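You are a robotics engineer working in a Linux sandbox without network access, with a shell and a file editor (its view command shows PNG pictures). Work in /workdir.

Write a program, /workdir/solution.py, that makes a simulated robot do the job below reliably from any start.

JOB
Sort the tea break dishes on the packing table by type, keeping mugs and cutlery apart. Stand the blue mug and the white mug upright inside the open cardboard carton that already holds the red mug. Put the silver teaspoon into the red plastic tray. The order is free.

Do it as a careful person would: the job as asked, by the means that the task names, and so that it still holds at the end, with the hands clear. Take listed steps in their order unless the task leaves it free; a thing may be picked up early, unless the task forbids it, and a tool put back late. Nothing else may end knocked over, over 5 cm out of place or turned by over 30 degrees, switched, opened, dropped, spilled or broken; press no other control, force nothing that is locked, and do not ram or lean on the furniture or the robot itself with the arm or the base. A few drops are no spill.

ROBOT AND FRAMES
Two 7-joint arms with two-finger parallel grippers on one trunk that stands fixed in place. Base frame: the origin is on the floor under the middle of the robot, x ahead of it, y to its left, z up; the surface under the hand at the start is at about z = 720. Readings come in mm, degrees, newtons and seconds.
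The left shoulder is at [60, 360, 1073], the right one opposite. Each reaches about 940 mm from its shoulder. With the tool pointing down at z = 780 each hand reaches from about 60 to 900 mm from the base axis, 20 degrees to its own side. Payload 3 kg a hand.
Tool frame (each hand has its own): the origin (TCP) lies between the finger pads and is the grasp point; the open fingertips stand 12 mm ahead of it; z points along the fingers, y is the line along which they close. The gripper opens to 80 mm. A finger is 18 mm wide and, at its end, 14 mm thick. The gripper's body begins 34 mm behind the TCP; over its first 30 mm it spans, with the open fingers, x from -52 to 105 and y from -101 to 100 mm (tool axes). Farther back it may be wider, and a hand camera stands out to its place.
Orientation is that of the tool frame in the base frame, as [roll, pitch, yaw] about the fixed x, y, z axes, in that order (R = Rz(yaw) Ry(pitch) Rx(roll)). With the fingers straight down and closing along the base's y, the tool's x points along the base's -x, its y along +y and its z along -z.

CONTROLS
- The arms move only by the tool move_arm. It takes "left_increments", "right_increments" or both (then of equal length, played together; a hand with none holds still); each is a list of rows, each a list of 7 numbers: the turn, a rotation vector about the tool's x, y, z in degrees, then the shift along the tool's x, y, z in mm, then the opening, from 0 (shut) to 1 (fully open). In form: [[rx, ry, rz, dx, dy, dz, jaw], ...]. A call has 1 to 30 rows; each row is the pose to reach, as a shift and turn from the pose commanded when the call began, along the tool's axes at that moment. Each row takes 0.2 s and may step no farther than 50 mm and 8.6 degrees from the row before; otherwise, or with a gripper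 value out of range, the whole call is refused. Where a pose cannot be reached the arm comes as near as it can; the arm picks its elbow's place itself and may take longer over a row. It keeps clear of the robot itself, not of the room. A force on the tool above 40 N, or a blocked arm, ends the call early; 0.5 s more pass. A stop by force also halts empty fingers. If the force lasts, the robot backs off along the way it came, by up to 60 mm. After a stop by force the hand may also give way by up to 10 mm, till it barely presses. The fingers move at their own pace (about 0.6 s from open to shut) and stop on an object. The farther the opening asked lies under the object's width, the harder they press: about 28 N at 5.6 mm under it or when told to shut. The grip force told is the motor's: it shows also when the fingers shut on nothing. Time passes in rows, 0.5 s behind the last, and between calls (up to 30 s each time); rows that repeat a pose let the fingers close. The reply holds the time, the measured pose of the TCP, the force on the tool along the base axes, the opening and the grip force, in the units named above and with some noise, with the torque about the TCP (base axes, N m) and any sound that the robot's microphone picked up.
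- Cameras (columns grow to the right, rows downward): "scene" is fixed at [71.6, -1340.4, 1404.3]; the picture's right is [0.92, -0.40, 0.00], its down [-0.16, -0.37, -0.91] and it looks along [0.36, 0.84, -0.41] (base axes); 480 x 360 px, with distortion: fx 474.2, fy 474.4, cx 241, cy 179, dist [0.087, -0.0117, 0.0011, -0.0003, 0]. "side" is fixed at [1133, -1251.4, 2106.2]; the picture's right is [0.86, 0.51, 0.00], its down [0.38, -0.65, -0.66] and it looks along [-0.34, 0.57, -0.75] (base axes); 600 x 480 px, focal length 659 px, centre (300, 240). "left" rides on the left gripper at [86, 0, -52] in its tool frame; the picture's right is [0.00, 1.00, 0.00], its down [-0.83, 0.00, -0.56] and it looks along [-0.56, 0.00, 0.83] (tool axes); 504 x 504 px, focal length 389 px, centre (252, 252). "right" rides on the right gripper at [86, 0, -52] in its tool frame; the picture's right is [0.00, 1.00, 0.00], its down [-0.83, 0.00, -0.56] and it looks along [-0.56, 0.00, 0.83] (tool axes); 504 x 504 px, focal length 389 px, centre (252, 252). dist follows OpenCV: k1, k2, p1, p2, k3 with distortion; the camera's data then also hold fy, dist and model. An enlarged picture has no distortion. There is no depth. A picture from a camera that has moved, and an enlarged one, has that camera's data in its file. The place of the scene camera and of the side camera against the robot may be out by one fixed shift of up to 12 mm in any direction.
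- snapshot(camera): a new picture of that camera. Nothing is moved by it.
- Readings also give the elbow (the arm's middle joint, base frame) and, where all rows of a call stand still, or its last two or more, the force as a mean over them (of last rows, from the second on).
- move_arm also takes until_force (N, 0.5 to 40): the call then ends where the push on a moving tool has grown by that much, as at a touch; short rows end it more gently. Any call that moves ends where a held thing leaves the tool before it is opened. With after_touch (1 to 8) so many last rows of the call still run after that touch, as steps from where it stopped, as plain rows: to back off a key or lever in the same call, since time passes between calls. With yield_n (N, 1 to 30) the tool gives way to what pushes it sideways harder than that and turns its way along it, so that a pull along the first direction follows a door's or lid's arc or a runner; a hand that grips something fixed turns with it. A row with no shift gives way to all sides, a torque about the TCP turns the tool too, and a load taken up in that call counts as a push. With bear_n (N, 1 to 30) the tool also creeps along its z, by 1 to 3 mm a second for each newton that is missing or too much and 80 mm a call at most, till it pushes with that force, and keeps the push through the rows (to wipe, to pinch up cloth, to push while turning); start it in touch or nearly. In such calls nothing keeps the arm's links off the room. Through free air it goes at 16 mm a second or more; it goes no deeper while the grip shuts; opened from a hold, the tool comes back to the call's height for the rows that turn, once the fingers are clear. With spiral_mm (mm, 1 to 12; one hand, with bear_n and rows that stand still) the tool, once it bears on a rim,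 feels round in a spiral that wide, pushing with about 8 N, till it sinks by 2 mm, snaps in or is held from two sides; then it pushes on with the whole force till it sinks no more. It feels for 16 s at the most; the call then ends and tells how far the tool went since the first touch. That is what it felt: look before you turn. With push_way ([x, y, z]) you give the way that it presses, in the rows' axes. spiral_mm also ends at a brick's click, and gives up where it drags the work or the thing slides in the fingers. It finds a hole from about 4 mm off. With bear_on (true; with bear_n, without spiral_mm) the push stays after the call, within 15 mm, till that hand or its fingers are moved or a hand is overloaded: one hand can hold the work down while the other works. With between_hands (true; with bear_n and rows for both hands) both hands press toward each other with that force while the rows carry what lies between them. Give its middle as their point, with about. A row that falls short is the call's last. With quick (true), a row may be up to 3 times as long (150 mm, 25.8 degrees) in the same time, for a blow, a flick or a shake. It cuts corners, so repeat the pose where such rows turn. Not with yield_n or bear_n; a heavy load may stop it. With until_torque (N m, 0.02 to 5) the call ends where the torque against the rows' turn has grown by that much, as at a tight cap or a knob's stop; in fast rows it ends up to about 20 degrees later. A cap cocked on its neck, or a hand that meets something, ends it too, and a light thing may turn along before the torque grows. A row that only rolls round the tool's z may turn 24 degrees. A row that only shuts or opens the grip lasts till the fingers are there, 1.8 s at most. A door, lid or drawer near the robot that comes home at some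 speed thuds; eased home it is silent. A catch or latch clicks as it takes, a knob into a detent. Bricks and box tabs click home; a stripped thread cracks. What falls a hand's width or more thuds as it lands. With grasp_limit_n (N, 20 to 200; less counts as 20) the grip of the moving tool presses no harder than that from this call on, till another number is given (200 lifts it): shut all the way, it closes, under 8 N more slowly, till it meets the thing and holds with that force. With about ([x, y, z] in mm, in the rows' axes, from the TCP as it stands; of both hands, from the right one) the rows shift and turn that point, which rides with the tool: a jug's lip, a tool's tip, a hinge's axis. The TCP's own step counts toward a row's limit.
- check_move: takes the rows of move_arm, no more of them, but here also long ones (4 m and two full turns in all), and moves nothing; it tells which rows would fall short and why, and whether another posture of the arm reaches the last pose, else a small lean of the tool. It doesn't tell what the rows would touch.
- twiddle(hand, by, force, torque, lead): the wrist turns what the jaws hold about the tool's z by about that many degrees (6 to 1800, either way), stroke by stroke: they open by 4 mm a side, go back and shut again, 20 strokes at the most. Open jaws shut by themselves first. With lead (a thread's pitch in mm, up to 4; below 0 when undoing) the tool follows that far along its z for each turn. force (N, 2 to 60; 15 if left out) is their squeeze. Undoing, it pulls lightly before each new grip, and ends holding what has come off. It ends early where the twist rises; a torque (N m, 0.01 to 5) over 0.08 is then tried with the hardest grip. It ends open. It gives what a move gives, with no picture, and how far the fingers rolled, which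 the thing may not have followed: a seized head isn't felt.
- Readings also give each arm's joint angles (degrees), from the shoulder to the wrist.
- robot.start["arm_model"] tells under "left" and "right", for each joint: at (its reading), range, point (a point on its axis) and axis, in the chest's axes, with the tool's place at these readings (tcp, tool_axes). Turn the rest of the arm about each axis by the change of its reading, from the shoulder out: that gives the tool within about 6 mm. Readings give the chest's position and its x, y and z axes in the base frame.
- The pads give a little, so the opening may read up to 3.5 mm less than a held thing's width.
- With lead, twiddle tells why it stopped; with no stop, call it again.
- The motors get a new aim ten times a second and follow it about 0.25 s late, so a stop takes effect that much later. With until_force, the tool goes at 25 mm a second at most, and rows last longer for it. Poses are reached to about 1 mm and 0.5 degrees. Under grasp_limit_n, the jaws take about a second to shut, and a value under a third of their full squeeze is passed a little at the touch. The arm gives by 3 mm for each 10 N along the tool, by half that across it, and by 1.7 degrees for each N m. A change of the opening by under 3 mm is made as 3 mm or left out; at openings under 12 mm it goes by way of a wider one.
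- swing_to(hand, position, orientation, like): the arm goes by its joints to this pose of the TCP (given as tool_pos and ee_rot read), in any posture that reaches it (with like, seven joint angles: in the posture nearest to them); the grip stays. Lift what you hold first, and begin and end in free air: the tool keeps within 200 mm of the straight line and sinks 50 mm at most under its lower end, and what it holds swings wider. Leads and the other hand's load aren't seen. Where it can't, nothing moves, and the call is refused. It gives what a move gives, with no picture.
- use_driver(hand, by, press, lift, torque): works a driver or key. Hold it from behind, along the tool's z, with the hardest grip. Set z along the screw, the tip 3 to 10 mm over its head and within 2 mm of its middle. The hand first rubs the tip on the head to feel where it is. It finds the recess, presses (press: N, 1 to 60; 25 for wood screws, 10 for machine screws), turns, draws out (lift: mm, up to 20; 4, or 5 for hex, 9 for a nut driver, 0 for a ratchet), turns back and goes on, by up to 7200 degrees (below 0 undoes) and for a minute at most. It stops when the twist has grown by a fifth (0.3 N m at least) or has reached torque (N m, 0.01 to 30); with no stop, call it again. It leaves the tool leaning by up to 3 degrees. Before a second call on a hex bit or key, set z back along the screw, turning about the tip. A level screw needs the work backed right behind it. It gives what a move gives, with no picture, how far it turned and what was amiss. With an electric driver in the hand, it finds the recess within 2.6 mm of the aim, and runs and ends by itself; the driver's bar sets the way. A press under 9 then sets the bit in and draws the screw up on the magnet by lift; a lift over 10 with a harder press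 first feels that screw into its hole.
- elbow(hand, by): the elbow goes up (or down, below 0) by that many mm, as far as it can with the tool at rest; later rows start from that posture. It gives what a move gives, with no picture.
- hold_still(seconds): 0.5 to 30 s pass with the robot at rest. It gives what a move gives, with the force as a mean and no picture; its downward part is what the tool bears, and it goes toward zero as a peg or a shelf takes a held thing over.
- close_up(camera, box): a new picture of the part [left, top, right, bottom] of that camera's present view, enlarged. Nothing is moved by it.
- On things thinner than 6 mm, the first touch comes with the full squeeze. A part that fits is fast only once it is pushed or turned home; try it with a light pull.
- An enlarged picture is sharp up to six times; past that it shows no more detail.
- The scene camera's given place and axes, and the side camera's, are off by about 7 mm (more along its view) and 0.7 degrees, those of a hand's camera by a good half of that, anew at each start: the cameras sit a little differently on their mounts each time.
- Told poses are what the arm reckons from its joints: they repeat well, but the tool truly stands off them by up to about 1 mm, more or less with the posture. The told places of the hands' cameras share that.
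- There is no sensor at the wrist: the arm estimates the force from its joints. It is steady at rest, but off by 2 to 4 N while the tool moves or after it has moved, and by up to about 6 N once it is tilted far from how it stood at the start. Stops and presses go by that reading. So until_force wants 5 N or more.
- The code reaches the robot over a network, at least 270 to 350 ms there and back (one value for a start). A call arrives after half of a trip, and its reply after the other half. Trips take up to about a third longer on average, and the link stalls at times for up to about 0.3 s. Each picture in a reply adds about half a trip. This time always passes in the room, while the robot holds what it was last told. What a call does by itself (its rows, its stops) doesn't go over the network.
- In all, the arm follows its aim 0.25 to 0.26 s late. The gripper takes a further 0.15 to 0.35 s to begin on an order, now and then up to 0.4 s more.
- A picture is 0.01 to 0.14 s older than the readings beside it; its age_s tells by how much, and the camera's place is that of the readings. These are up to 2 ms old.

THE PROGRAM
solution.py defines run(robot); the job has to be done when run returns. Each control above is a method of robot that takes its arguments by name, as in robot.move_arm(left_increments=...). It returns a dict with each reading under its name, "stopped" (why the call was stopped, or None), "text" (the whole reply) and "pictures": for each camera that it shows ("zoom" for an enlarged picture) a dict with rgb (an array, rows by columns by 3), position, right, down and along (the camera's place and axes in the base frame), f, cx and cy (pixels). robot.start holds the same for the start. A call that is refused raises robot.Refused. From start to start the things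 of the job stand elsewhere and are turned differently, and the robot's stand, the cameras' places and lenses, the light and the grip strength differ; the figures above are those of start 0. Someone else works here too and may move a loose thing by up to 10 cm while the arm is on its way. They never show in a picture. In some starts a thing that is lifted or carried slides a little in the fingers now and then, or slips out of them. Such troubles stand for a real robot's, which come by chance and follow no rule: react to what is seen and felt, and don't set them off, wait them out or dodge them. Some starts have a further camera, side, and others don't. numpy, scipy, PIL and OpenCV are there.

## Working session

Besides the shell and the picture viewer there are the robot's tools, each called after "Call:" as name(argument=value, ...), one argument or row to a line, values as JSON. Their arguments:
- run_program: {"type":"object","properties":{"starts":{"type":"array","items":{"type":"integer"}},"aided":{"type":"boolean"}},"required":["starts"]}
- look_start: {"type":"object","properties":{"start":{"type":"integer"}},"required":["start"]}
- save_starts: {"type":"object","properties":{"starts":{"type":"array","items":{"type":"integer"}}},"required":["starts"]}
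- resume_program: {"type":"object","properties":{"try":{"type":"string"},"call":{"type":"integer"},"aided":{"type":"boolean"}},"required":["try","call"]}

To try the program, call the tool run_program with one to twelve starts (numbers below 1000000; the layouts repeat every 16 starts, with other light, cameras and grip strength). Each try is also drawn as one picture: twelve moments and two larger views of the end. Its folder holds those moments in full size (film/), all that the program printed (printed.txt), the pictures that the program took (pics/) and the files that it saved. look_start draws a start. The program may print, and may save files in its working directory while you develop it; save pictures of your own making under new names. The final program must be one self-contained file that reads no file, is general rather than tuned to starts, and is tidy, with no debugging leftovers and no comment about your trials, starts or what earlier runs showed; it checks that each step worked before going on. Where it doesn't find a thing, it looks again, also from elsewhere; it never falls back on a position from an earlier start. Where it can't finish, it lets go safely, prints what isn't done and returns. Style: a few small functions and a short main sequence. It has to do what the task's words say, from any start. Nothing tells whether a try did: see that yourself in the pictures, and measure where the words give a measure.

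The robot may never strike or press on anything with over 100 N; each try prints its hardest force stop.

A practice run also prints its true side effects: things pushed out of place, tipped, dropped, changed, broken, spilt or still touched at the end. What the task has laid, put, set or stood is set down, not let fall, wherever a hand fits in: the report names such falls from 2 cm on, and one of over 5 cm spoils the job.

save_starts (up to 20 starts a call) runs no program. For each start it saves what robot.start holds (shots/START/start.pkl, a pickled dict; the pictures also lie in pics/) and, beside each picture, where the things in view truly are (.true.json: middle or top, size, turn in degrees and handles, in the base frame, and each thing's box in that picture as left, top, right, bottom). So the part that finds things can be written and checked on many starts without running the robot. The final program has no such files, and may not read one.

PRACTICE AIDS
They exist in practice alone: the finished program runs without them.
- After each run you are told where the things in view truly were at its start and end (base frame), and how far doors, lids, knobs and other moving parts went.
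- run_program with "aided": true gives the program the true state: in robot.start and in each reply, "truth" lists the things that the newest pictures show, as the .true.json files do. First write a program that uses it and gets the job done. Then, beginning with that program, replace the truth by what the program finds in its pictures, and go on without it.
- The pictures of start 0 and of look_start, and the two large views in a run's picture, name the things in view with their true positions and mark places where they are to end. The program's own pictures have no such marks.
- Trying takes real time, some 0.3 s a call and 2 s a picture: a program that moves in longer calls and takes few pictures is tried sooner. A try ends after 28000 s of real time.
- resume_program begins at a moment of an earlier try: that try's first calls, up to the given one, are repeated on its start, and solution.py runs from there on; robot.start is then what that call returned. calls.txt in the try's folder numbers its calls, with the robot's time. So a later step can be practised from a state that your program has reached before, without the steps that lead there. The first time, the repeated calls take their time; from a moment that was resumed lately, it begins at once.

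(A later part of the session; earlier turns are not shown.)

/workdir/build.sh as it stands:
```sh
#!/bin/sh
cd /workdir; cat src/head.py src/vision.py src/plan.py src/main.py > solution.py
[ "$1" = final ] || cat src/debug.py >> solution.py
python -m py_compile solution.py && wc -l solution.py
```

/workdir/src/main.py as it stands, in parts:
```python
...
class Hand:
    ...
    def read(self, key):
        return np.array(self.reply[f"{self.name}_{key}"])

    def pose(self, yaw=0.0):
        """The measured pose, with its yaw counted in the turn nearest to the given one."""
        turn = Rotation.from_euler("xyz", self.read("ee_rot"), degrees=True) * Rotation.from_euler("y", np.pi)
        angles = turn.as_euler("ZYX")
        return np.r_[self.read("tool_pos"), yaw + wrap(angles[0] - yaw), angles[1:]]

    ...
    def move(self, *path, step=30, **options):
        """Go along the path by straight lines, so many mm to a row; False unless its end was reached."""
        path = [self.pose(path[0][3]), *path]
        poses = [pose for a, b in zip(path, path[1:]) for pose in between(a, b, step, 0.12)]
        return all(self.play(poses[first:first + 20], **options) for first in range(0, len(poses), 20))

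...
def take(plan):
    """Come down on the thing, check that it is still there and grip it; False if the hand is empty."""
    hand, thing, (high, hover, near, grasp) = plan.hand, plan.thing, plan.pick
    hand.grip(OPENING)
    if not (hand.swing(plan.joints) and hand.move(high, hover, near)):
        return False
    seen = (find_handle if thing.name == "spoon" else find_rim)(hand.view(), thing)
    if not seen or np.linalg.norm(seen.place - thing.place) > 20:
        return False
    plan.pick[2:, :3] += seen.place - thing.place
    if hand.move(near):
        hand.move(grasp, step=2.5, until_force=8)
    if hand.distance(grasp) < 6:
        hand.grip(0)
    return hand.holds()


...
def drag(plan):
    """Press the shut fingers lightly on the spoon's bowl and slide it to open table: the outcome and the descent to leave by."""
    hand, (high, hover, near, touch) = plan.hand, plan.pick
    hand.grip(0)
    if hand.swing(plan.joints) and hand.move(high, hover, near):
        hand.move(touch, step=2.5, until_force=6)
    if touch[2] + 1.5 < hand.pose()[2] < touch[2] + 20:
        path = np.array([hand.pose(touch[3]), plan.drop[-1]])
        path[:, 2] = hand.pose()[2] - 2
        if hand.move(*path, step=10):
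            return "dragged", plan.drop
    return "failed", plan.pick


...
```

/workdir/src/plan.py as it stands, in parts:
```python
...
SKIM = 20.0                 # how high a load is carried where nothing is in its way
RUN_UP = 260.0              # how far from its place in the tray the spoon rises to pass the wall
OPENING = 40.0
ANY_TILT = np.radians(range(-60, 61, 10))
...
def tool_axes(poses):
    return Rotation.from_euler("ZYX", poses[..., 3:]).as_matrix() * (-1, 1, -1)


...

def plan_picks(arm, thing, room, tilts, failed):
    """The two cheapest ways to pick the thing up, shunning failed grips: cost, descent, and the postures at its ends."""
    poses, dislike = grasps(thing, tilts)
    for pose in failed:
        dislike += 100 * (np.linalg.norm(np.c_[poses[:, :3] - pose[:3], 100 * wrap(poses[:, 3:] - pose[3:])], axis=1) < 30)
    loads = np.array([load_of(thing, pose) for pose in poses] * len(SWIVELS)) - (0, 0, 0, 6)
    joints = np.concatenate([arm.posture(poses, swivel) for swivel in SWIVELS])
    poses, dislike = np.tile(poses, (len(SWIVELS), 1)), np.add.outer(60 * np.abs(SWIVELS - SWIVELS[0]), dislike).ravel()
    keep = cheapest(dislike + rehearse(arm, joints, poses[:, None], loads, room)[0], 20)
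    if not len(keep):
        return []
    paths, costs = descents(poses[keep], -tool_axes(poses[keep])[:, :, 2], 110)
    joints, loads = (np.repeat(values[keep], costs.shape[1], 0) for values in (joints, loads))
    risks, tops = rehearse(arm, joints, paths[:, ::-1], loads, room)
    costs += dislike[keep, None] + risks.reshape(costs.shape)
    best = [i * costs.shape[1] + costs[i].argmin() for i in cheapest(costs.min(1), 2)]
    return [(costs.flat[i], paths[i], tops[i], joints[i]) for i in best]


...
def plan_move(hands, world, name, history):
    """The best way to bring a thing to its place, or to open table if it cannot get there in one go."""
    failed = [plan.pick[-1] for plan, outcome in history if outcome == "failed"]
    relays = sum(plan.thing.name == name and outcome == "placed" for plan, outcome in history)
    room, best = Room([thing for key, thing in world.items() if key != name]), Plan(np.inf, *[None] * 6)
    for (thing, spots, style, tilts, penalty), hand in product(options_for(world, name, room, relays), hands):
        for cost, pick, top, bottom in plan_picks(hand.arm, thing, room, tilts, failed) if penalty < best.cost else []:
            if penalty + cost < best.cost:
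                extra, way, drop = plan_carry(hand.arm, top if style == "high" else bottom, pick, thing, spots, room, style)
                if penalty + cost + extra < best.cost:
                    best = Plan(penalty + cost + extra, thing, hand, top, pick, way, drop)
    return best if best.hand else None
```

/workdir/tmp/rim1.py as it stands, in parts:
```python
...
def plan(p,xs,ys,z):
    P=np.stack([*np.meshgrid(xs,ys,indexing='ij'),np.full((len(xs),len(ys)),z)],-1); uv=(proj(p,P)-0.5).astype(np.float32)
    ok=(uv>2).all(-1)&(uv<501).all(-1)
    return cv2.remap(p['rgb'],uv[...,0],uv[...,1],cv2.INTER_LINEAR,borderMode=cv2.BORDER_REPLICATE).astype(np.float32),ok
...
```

View /workdir/tmp/a.png

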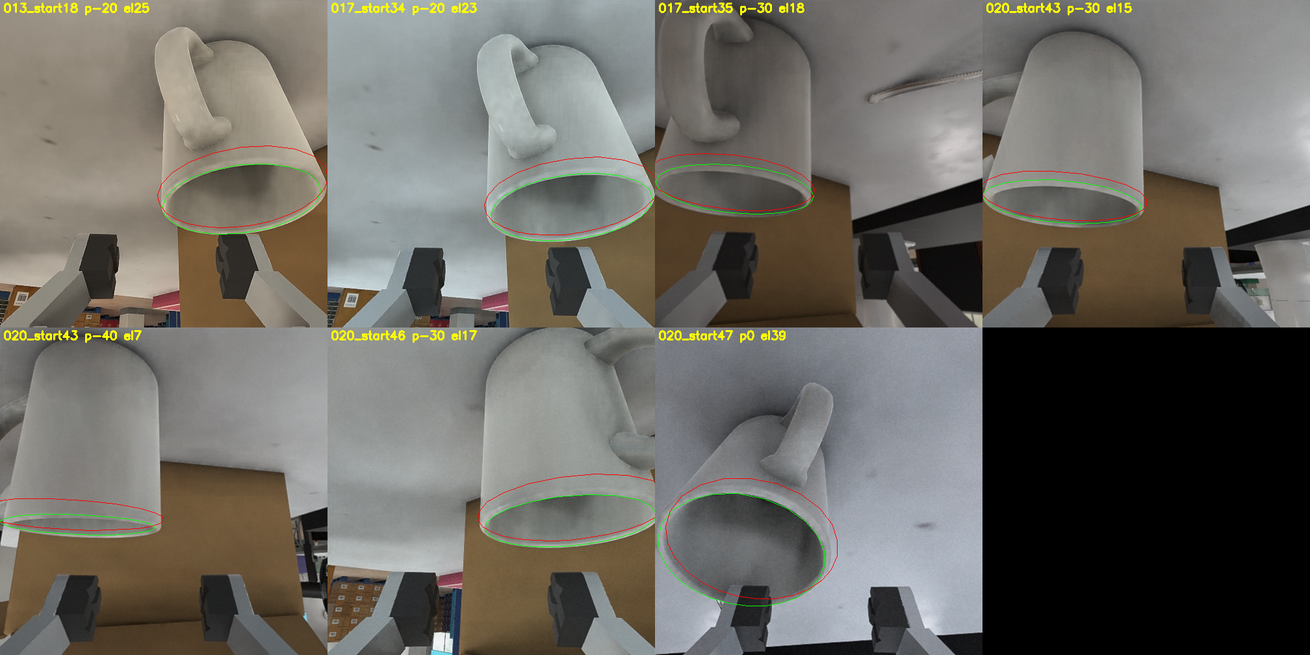

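```bash
cd /workdir && python - <<'EOF'
m=open('src/main.py').read()
m=m.replace('''    plan.pick[2:, :3] += seen.place - thing.place
''','''    across = tool_axes(grasp)[:, 1]  # the close view is exact only in this direction
    plan.pick[2:, :3] += across * (across @ (seen.place - thing.place))
''')
m=m.replace('''        hand.move(touch, step=2.5, until_force=6)
    if touch[2] + 1.5 < hand.pose()[2] < touch[2] + 20:
''','''        hand.move(touch + (touch - near) / 15, step=2.5, until_force=6)
    if hand.pose()[2] < touch[2] + 20:
''')
open('src/main.py','w').write(m)
p=open('src/plan.py').read()
p=p.replace('''    failed = [plan.pick[-1] for plan, outcome in history if outcome == "failed"]''','''    tried = [plan.pick[-1] for plan, outcome in history if outcome in ("failed", "dragged")]''')
p=p.replace("room, tilts, failed)","room, tilts, tried)").replace("for pose in failed:","for pose in tried:").replace("shunning failed grips","shunning grips already tried")
p=p.replace("RUN_UP = 260.0 ","RUN_UP = 300.0 ")
open('src/plan.py','w').write(p)
EOF
./build.sh; cd tmp; export OMP_NUM_THREADS=1 OPENBLAS_NUM_THREADS=1; python t16.py 0 1 2 3 4 5 6 7 > o0.txt & python t16.py 8 9 10 11 12 13 14 15 > o1.txt; wait; cat o0.txt o1.txt | sed -E 's/j3=-?[0-9]+ //g'; cd ..; cp solution.py tmp/sol_022.py
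cat >> solution.py <<'EOF'

# test: drag the spoon first, wherever it lies
_options_for = options_for
_state = {'n': 0}
def options_for(world, name, room, relays):
    o = _options_for(world, name, room, relays)
    if name == 'spoon' and len(o) == 4 and _state['n'] < 2:
        _state['n'] += 1
        t, spots, st, tilts, pen = o[2]
        return [(t, spots, st, tilts if _state['n'] == 1 else ANY_TILT[-3:-1], pen)]
    return o
EOF
grep -n "plan_move\|swing r" runs/020_start44/trace.txt | cut -c1-80 | tail -8
```

```text
929 solution.py
0 | blue l 11 0   | white l 67 -10   | spoon r 166 -20 low   11
1 | blue l 14 0   | white l 42 0   | spoon r 125 -20 low   11
2 | blue l 10 0   | white r 119 -20 skim RELAY | white l 53 10   | spoon r 53 10 low   15
3 | blue l 15 0   | white r 154 40 skim RELAY | white r 70 0   | spoon r 61 0 low   14
4 | blue l 12 0   | white r 77 0 skim RELAY | white l 36 0   | spoon r 135 -20 low   19
5 | blue r 47 -10   | white r 84 0 skim RELAY | white r 58 0   | spoon l 94 10 skim RELAY | spoon r 56 20 low   20
6 | blue l 12 0   | white l 35 0   | spoon r 112 -20 low   9
7 | blue l 13 0   | white r 36 0   | spoon r 188 10 low   10
8 | blue l 27 10   | white l 44 0   | spoon r 125 -20 low   12
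9 | blue l 9 0   | white l 38 10   | spoon r 115 -20 low   11
10 | blue l 35 0   | white r 106 -10   | spoon r 146 0 skim RELAY | spoon r 55 10 low   15
11 | blue l 18 0   | white r 119 -30 skim RELAY | white l 61 -10   | spoon r 62 0 low   15
12 | blue l 14 0   | white r 66 0   | spoon r 111 20 low   9
13 | blue l 37 0   | white r 152 -40 skim RELAY | white r 59 0   | spoon r 69 10 low   11
14 | blue l 12 0   | white r 137 -30 skim RELAY | white l 50 0   | spoon r 47 10 low   13
15 | blue l 13 0   | white r 103 -10 skim RELAY | white l 60 0   | spoon r 96 20 low   15
61:  plan_move -> right cost 80 way 5 pick [561, -313, 786, 498, 0, 0] hov [561,
63:54 swing r 142.7 [560.9, -313.0, 1139.8] w 39.9 0.0 F [0.8, -1.1, 0.7] 
84:72 swing r 193.0 [400.3, -759.4, 1299.8] w 39.9 0.2 F [1.4, 0.1, 1.4] 
98:86 swing r 222.5 [400.4, -759.8, 1300.0] w 79.9 0.1 F [1.7, -1.0, 0.1] 
101:  plan_move -> right cost 112 way 4 pick [360, -124, 734, 318, 10, 0] hov [3
103:88 swing r 237.0 [373.5, -221.6, 1139.6] w 39.9 0.1 F [1.3, -1.1, 0.3] 
122:104 swing r 278.0 [399.5, -759.5, 1300.7] w 39.6 0.0 F [1.5, -0.6, 2.2] 
136:118 swing r 307.8 [400.3, -760.1, 1300.2] w 79.5 0.0 F [1.8, -1.6, 0.3] 
```

Call:
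resume_program(
  try="020_start44",
  call=72,
)

```text
start 44: the program ran to its end; ended at 428 s after 94 calls; force stops 0; side effects: none; picture: runs/022_start44/film.png
truly, at the start (base frame, mm): mug middle [383.0, -269.0, 767.0], turned 120.0 degrees; open carton top [570.0, 212.0, 724.0], turned -98.0 degrees; mug middle [529.0, -323.0, 767.0], turned 107.0 degrees; teaspoon middle [357.0, -123.0, 727.0], turned -39.0 degrees; reject tray top [494.0, -522.0, 724.0], turned 81.0 degrees; wide carton second end flap middle [533.0, -49.0, 941.0], turned to 135.3 degrees (shut 0.0, open 120.0); wide carton first long flap middle [383.0, 238.0, 957.0], turned to 120.1 degrees (shut 0.0, open 120.0); reject tray middle [494.0, -522.0, 755.0], turned 81.0 degrees; wide carton middle [570.0, 212.0, 805.0], turned -98.0 degrees; shallow carton first long flap middle [780.0, -449.0, 897.0], turned to 160.6 degrees (shut 0.0, open 120.0); wide carton second long flap middle [791.0, 181.0, 904.0], turned to 170.7 degrees (shut 0.0, open 120.0); mug middle [636.0, 306.0, 771.0], turned -90.0 degrees
truly, at the end (base frame, mm): mug middle [590.0, 184.0, 771.0], turned 138.0 degrees; open carton top [570.0, 212.0, 724.0], turned -98.0 degrees; mug middle [574.0, 64.0, 771.0], turned -150.0 degrees; teaspoon middle [495.0, -521.0, 731.0], turned -52.0 degrees; reject tray top [494.0, -522.0, 724.0], turned 81.0 degrees
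truly, parts that move: wide carton second end flap turns from 0 (shut) to 120 (open) degrees: 135.3 at the start, 135.3 to 135.3 on the way, 135.3 at the end; wide carton first long flap turns from 0 (shut) to 120 (open) degrees: 120.1 at the start, 120.1 to 120.2 on the way, 120.2 at the end; shallow carton first long flap turns from 0 (shut) to 120 (open) degrees: 160.6 at the start, 160.6 to 160.6 on the way, 160.6 at the end; wide carton second long flap turns from 0 (shut) to 120 (open) degrees: 170.7 at the start, 170.7 to 170.8 on the way, 170.8 at the end; wide carton first end flap turns from 0 (shut) to 120 (open) degrees: 135.3 at the start, 135.3 to 135.3 on the way, 135.3 at the end
```

```bash
cd /workdir && grep -v "snap\|swing\|find_spoon" runs/022_start44/trace.txt | grep -v "move_ . [0-9.]* \[[^]]*, 1[34][0-9][0-9]\.[0-9]\]" | sed -E 's/find_things.*(tray)/\1/' | cut -c1-140 | head -24; ./build.sh
```

```text
  tray[496, -523]@81 spoon[363, -127]@138 (5s)
  plan_move -> right bowl cost 239 way 2 pick [398, -158, 734, 60, 0, 0] hov [398, -158, 844, 60, 0, 0] place [458, -237, 734, 60, 0, 0] (3s
17 move_ r 235.5 [400.4, -759.7, 1299.9] w 0.0 17.8 F [1.1, 0.1, 0.8] 
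19 move_ r 242.3 [396.9, -157.9, 794.3] w 0.0 18.1 F [0.8, 0.0, 0.9] 
20 move_ r 247.2 [397.5, -159.2, 745.0] w 0.0 18.3 F [0.8, -0.1, 1.1] 
21 move_ r 248.7 [398.5, -158.3, 742.2] w 0.0 18.0 F [1.1, -0.7, 1.1] stopped in row 4 (right hand): the force on the tool changed by as muc
22 move_ r 251.8 [457.4, -236.6, 741.2] w 0.0 17.9 F [-0.3, 0.1, 4.0] 
23 move_ r 253.6 [457.1, -237.1, 740.4] w 39.9 0.1 F [1.0, -0.8, 1.7] 
24 move_ r 257.6 [457.7, -236.0, 1140.1] w 39.9 0.1 F [1.6, -1.4, 0.6] 
  perform -> dragged (45s)
  tray[496, -523]@81 spoon[414, -196]@138 (5s)
  plan_move -> right bowl cost 275 way 2 pick [449, -227, 737, 330, 40, 0] hov [510, -263, 822, 330, 40, 0] place [458, -245, 737, 330, 40, 
42 move_ r 304.9 [482.6, -246.2, 783.6] w 0.0 17.8 F [1.5, -2.5, 1.0] 
43 move_ r 309.7 [454.9, -231.3, 745.9] w 0.0 17.8 F [0.5, -2.0, 1.7] 
44 move_ r 311.2 [453.6, -229.7, 743.5] w 0.0 18.7 F [1.9, -1.5, 2.6] stopped in row 3 (right hand): the force on the tool changed by as muc
45 move_ r 312.6 [457.9, -243.7, 743.0] w 0.0 18.1 F [-0.2, 0.6, 7.2] 
46 move_ r 315.6 [457.6, -243.7, 743.9] w 39.9 0.0 F [0.3, -2.5, 0.7] 
47 move_ r 320.2 [458.3, -244.2, 1137.3] w 39.9 0.1 F [0.7, -2.4, -0.1] 
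  perform -> dragged (54s)
  tray[496, -523]@81 spoon[411, -205]@132 (5s)
  plan_move -> right spoon cost 48 way 4 pick [401, -194, 734, 312, 10, 0] hov [414, -208, 842, 312, 10, 0] place [487, -511, 738, 306, 10, 
63 move_ r 357.9 [400.1, -760.0, 1299.8] w 39.9 0.1 F [2.1, -0.3, 0.4] 
65 move_ r 364.8 [408.9, -201.2, 792.8] w 39.9 0.0 F [1.3, -1.2, 1.1] 
  find_handle -> spoon[410, -206]@132 (0s)
929 solution.py
```

```bash
cd /workdir && sed -n '231,235p' runs/020_start43/calls.txt | cut -c1-220; ls runs/020_start43; ./build.sh; sed -n '/^def take/,/^# ---- dev/p' solution.py
```

```text
231 596.2 s move_arm
232 597.3 s move_arm
233 599.0 s move_arm
234 600.8 s move_arm
235 605.2 s move_arm
calls.txt
film
film.png
log.pkl
pics
printed.txt
solution.py
trace.txt
929 solution.py
def take(plan):
    """Come down on the thing, check that it is still there and grip it; False if the hand is empty."""
    hand, thing, (high, hover, near, grasp) = plan.hand, plan.thing, plan.pick
    hand.grip(OPENING)
    if not (hand.swing(plan.joints) and hand.move(high, hover, near)):
        return False
    seen = (find_handle if thing.name == "spoon" else find_rim)(hand.view(), thing)
    if not seen or np.linalg.norm(seen.place - thing.place) > 20:
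        return False
    across = tool_axes(grasp)[:, 1]  # the close view is exact only in this direction
    plan.pick[2:, :3] += across * (across @ (seen.place - thing.place))
    if hand.move(near):
        hand.move(grasp, step=2.5, until_force=8)
    if hand.distance(grasp) < 6:
        hand.grip(0)
    return hand.holds()


def set_down(hand, descent):
    """Lower the load till it stands; False if it is lost or met something on the way."""
    near, end = descent[2:]
    if hand.pose()[2] < near[2] or hand.move(near, step=5, until_force=8):
        hand.move(end - (0, 0, 10, 0, 0, 0), step=2.5, until_force=6)
    return hand.holds() and hand.pose()[2] < end[2] + 45


def leave(hand, descent):
    """Open the fingers, draw them out, go up by the descent and park."""
    hand.grip(OPENING)
    pose, (high, hover, near, end) = hand.pose(descent[0][3]), descent
    drawn_out = pose + (near - end) * max(0, (near[2] - pose[2]) / (near[2] - end[2]))
    if not hand.is_up():
        hand.move(drawn_out, *[step for step in (near, hover, high) if step[2] > pose[2] - 5])
    hand.park()


def carry(plan):
    """Carry the gripped thing along its way and set it down, or else put it back: the outcome and the descent to leave by."""
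    hand = plan.hand
    passed = list(takewhile(lambda pose: hand.move(pose, step=25) and hand.holds(), plan.way))
    if len(passed) == len(plan.way) and set_down(hand, plan.drop):
        return "placed", plan.drop
    if not hand.holds():
        return "slipped", plan.pick if len(passed) < len(plan.way) - 1 else plan.drop
    hand.move(*passed[:0:-1], plan.way[0], step=25)
    set_down(hand, plan.pick)
    return "failed", plan.pick


def drag(plan):
    """Press the shut fingers lightly on the spoon's bowl and slide it to open table: the outcome and the descent to leave by."""
    hand, (high, hover, near, touch) = plan.hand, plan.pick
    hand.grip(0)
    if hand.swing(plan.joints) and hand.move(high, hover, near):
        hand.move(touch + (touch - near) / 15, step=2.5, until_force=6)
    if hand.pose()[2] < touch[2] + 20:
        path = np.array([hand.pose(touch[3]), plan.drop[-1]])
        path[:, 2] = hand.pose()[2] - 2
        if hand.move(*path, step=10):
            return "dragged", plan.drop
    return "failed", plan.pick


def perform(plan):
    """Make the planned move and get clear; tells how it went."""
    if plan.thing.name == "bowl":
        outcome, descent = drag(plan)
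    else:
        outcome, descent = carry(plan) if take(plan) else ("failed", plan.pick)
    leave(plan.hand, descent)
    return outcome


def in_place(world, name):
    return name in world and GOALS[name] in world and world[GOALS[name]].contains(world[name].place)


def next_move(hands, world, history):
    """The plan for a thing that is not in its place, or that fell there and is to be set down properly; None if there is none."""
    last = {plan.thing.name: outcome for plan, outcome in history if outcome != "failed"}
    names = [name for name, goal in GOALS.items()
             if name in world and goal in world and (not in_place(world, name) or last.get(name) == "slipped")]
    return next(filter(None, (plan_move(hands, world, name, history) for name in names)), None)


def sort_dishes(hands, to_do):
    """Move one thing at a time and look the table over after each move, keeping the list of what is to do."""
    history = []
    while True:
        world = survey(hands)
        to_do[:] = [name for name in GOALS if not in_place(world, name)]
        plan = len(history) < MOST_MOVES and next_move(hands, world, history)
        if not plan:
            return
        history.append((plan, perform(plan)))


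def run(robot):
    hands, to_do = [Hand(robot, name) for name in HANDS], list(GOALS)
    try:
        for hand in hands:
            hand.rise()
        for hand in hands[::-1]:
            hand.park()
        sort_dishes(hands, to_do)
    except Stuck as trouble:
        print("Stopped:", trouble)
    for name in to_do:
        print(f"Not done: the {name if name == 'spoon' else name + ' mug'} is not seen in the {GOALS[name]}.")


# ---- development logging
```

```bash
cd /workdir; cat build.sh; wc -l src/*; cat src/head.py src/main.py
```

```text
#!/bin/sh
cd /workdir; cat src/head.py src/vision.py src/plan.py src/main.py > solution.py
[ "$1" = final ] || cat src/debug.py >> solution.py
python -m py_compile solution.py && wc -l solution.py
   43 src/debug.py
   37 src/head.py
  241 src/main.py
  306 src/plan.py
  302 src/vision.py
  929 total
"""Stand the blue and the white mug in the carton that holds the red mug; lay the teaspoon in the red tray.

Lengths are in mm and angles in radians, in the robot's base frame. Poses are 4 x 4 matrices.
"""
from dataclasses import dataclass, replace
from itertools import product, takewhile

import cv2
import numpy as np
from scipy import ndimage
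from scipy.spatial.transform import Rotation

TABLE = 720.0
FLOOR = TABLE + 4                       # inside a carton or the tray
MUG_RADIUS, MUG_HEIGHT = 39.0, 95.0
TRAY_SIZE = (206.0, 246.0, 70.0)
CARTON_SIZE = (410.0, 300.0, 160.0)     # a first guess: each carton is measured
WORK_AREA = ((150, 900), (-850, 800))
TABLE_EDGE = 220.0                      # nearer than this there is only the robot's stand
HANDS = ("left", "right")
GOALS = {"blue": "carton", "white": "carton", "spoon": "tray"}


def frame(position=(0, 0, 0), yaw=0.0, pitch=0.0, roll=0.0):
    pose = np.eye(4)
    pose[:3, :3] = Rotation.from_euler("ZYX", [yaw, pitch, roll]).as_matrix()
    pose[:3, 3] = position
    return pose


def transform(pose, points):
    return np.asarray(points, float) @ pose[:3, :3].T + pose[:3, 3]


def heading(angle):
    return np.stack([np.cos(angle), np.sin(angle), np.zeros_like(angle)], -1)



# ---------------------------------------------------------------- acting

MOST_MOVES = 20
PARK = (400, 760, 1300, 0)  # x, y, z and pitch in degrees, for the left hand; the right hand's are mirrored
OUTLOOKS = ({"left": ((430, 100, 1400, 15), (520, 420, 1360, 25), (430, 330, 1400, 15)),
             "right": ((450, 120, 1350, 25), (530, 330, 1330, 30), (430, 400, 1400, 15))},
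            {"left": ((380, -40, 1250, 20), (580, 250, 1280, 20), (400, 520, 1300, 0)),
             "right": ((400, 220, 1180, 25), (620, 280, 1180, 20), (420, 560, 1250, 20))})


class Stuck(Exception):
    """An empty hand cannot get clear of the table."""


class Hand:
    """An arm with its gripper and its camera."""

    def __init__(self, robot, name):
        self.robot, self.name, self.arm = robot, name, Arm(robot.start, name)
        self.reply, self.opening, self.calibration = robot.start, 80, None

    def read(self, key):
        return np.array(self.reply[f"{self.name}_{key}"])

    def pose(self, yaw=0.0):
        """The measured pose, with its yaw counted in the turn nearest to the given one."""
        turn = Rotation.from_euler("xyz", self.read("ee_rot"), degrees=True) * Rotation.from_euler("y", np.pi)
        angles = turn.as_euler("ZYX")
        return np.r_[self.read("tool_pos"), yaw + wrap(angles[0] - yaw), angles[1:]]

    def play(self, poses, **options):
        """Send the poses as the rows of one call; False unless the last one was reached."""
        now, poses = self.pose(), np.array(poses)
        turns = Rotation.from_matrix(tool_axes(now).T @ tool_axes(poses)).as_rotvec(degrees=True)
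        rows = np.c_[turns, (poses[:, :3] - now[:3]) @ tool_axes(now), np.full(len(poses), self.opening / 80)]
        try:
            self.reply = self.robot.move_arm(**{self.name + "_increments": rows.tolist()}, **options)
        except self.robot.Refused:
            return False
        return not self.reply["stopped"] and self.distance(poses[-1]) < 8

    def distance(self, pose):
        return np.linalg.norm(self.read("tool_pos") - pose[:3])

    def move(self, *path, step=30, **options):
        """Go along the path by straight lines, so many mm to a row; False unless its end was reached."""
        path = [self.pose(path[0][3]), *path]
        poses = [pose for a, b in zip(path, path[1:]) for pose in between(a, b, step, 0.12)]
        return all(self.play(poses[first:first + 20], **options) for first in range(0, len(poses), 20))

    def grip(self, opening):
        self.opening = opening
        return self.play([self.pose()] * 3)

    def holds(self):
        return self.opening == 0 and self.read("grip_width") > 0.5

    def swing(self, joints, halvings=2):
        """Go by the joints to a posture above everything, in stages if need be; False if it was not reached."""
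        (position,), turn, _, _ = self.arm.forward(joints[None])
        try:
            self.reply = self.robot.swing_to(
                hand=self.name, position=[*position[:2], max(position[2], SAFE_HEIGHT)], like=np.degrees(joints).tolist(),
                orientation=Rotation.from_matrix(turn[0]).as_euler("xyz", degrees=True).tolist())
        except self.robot.Refused:
            middle = (np.radians(self.read("joint angles")) + joints) / 2
            return halvings > 0 and self.swing(middle, halvings - 1) and self.swing(joints, halvings - 1)
        return not self.reply["stopped"]

    def outlook(self, x, y, z, pitch):
        return np.array([x, -self.arm.sign * y, z, 0, np.radians(pitch), 0])

    def is_up(self):
        return self.pose()[2] > SAFE_HEIGHT - 20

    def rise(self):
        """Go straight up, unless the tool is above everything already."""
        for _ in range(3):
            if self.is_up() or self.move(np.r_[self.pose()[:2], SAFE_HEIGHT, self.pose()[3:]]):
                return
        raise Stuck(f"the {self.name} hand cannot rise")

    def park(self):
        """Get out of the way of the other arm."""
        self.rise()
        self.swing(self.arm.posture(self.outlook(*PARK)[None])[0])

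    def picture(self):
        return self.robot.snapshot(camera=self.name)["pictures"][self.name]

    def view(self):
        return View(self.picture(), *self.calibration, self.opening)

    def look_round(self, outlooks):
        """Views from these outlooks; the first round also calibrates the camera."""
        self.opening, pictures = 80, []
        for outlook in outlooks:
            self.move(self.outlook(*outlook), step=45)
            pictures.append(self.picture())
        self.park()
        self.calibration = self.calibration or calibrate(pictures)
        return [View(picture, *self.calibration) for picture in pictures]


def find_things(views):
    """All that the views show, by name; the carton that holds the red mug is called "carton"."""
    world = find_mugs(views)
    for number, carton in enumerate(find_cartons(views)):
        world["carton" if "red" in world and carton.contains(world["red"].place) else f"carton {number}"] = carton
    if tray := find_tray(views):
        world["tray"] = tray
    if spoon := find_spoon(views, list(world.values())):
        world["spoon"] = spoon
    for thing, box in product(world.values(), repeat=2):
        if box.size and not thing.size and box.contains(thing.place):
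            thing.place[2] = FLOOR
    return world


def survey(hands):
    """Look the table over, and again from elsewhere if something is missing."""
    views = []
    for outlooks in OUTLOOKS:
        views += [view for hand in hands for view in hand.look_round(outlooks[hand.name])]
        world = find_things(views)
        if all(name in world for name in (*GOALS, *GOALS.values())):
            break
    return world


def take(plan):
    """Come down on the thing, check that it is still there and grip it; False if the hand is empty."""
    hand, thing, (high, hover, near, grasp) = plan.hand, plan.thing, plan.pick
    hand.grip(OPENING)
    if not (hand.swing(plan.joints) and hand.move(high, hover, near)):
        return False
    seen = (find_handle if thing.name == "spoon" else find_rim)(hand.view(), thing)
    if not seen or np.linalg.norm(seen.place - thing.place) > 20:
        return False
    across = tool_axes(grasp)[:, 1]  # the close view is exact only in this direction
    plan.pick[2:, :3] += across * (across @ (seen.place - thing.place))
    if hand.move(near):
        hand.move(grasp, step=2.5, until_force=8)
    if hand.distance(grasp) < 6:
        hand.grip(0)
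    return hand.holds()


def set_down(hand, descent):
    """Lower the load till it stands; False if it is lost or met something on the way."""
    near, end = descent[2:]
    if hand.pose()[2] < near[2] or hand.move(near, step=5, until_force=8):
        hand.move(end - (0, 0, 10, 0, 0, 0), step=2.5, until_force=6)
    return hand.holds() and hand.pose()[2] < end[2] + 45


def leave(hand, descent):
    """Open the fingers, draw them out, go up by the descent and park."""
    hand.grip(OPENING)
    pose, (high, hover, near, end) = hand.pose(descent[0][3]), descent
    drawn_out = pose + (near - end) * max(0, (near[2] - pose[2]) / (near[2] - end[2]))
    if not hand.is_up():
        hand.move(drawn_out, *[step for step in (near, hover, high) if step[2] > pose[2] - 5])
    hand.park()


def carry(plan):
    """Carry the gripped thing along its way and set it down, or else put it back: the outcome and the descent to leave by."""
    hand = plan.hand
    passed = list(takewhile(lambda pose: hand.move(pose, step=25) and hand.holds(), plan.way))
    if len(passed) == len(plan.way) and set_down(hand, plan.drop):
        return "placed", plan.drop
    if not hand.holds():
        return "slipped", plan.pick if len(passed) < len(plan.way) - 1 else plan.drop
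    hand.move(*passed[:0:-1], plan.way[0], step=25)
    set_down(hand, plan.pick)
    return "failed", plan.pick


def drag(plan):
    """Press the shut fingers lightly on the spoon's bowl and slide it to open table: the outcome and the descent to leave by."""
    hand, (high, hover, near, touch) = plan.hand, plan.pick
    hand.grip(0)
    if hand.swing(plan.joints) and hand.move(high, hover, near):
        hand.move(touch + (touch - near) / 15, step=2.5, until_force=6)
    if hand.pose()[2] < touch[2] + 20:
        path = np.array([hand.pose(touch[3]), plan.drop[-1]])
        path[:, 2] = hand.pose()[2] - 2
        if hand.move(*path, step=10):
            return "dragged", plan.drop
    return "failed", plan.pick


def perform(plan):
    """Make the planned move and get clear; tells how it went."""
    if plan.thing.name == "bowl":
        outcome, descent = drag(plan)
    else:
        outcome, descent = carry(plan) if take(plan) else ("failed", plan.pick)
    leave(plan.hand, descent)
    return outcome


def in_place(world, name):
    return name in world and GOALS[name] in world and world[GOALS[name]].contains(world[name].place)


def next_move(hands, world, history):
    """The plan for a thing that is not in its place, or that fell there and is to be set down properly; None if there is none."""
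    last = {plan.thing.name: outcome for plan, outcome in history if outcome != "failed"}
    names = [name for name, goal in GOALS.items()
             if name in world and goal in world and (not in_place(world, name) or last.get(name) == "slipped")]
    return next(filter(None, (plan_move(hands, world, name, history) for name in names)), None)


def sort_dishes(hands, to_do):
    """Move one thing at a time and look the table over after each move, keeping the list of what is to do."""
    history = []
    while True:
        world = survey(hands)
        to_do[:] = [name for name in GOALS if not in_place(world, name)]
        plan = len(history) < MOST_MOVES and next_move(hands, world, history)
        if not plan:
            return
        history.append((plan, perform(plan)))


def run(robot):
    hands, to_do = [Hand(robot, name) for name in HANDS], list(GOALS)
    try:
        for hand in hands:
            hand.rise()
        for hand in hands[::-1]:
            hand.park()
        sort_dishes(hands, to_do)
    except Stuck as trouble:
        print("Stopped:", trouble)
    for name in to_do:
        print(f"Not done: the {name if name == 'spoon' else name + ' mug'} is not seen in the {GOALS[name]}.")
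```

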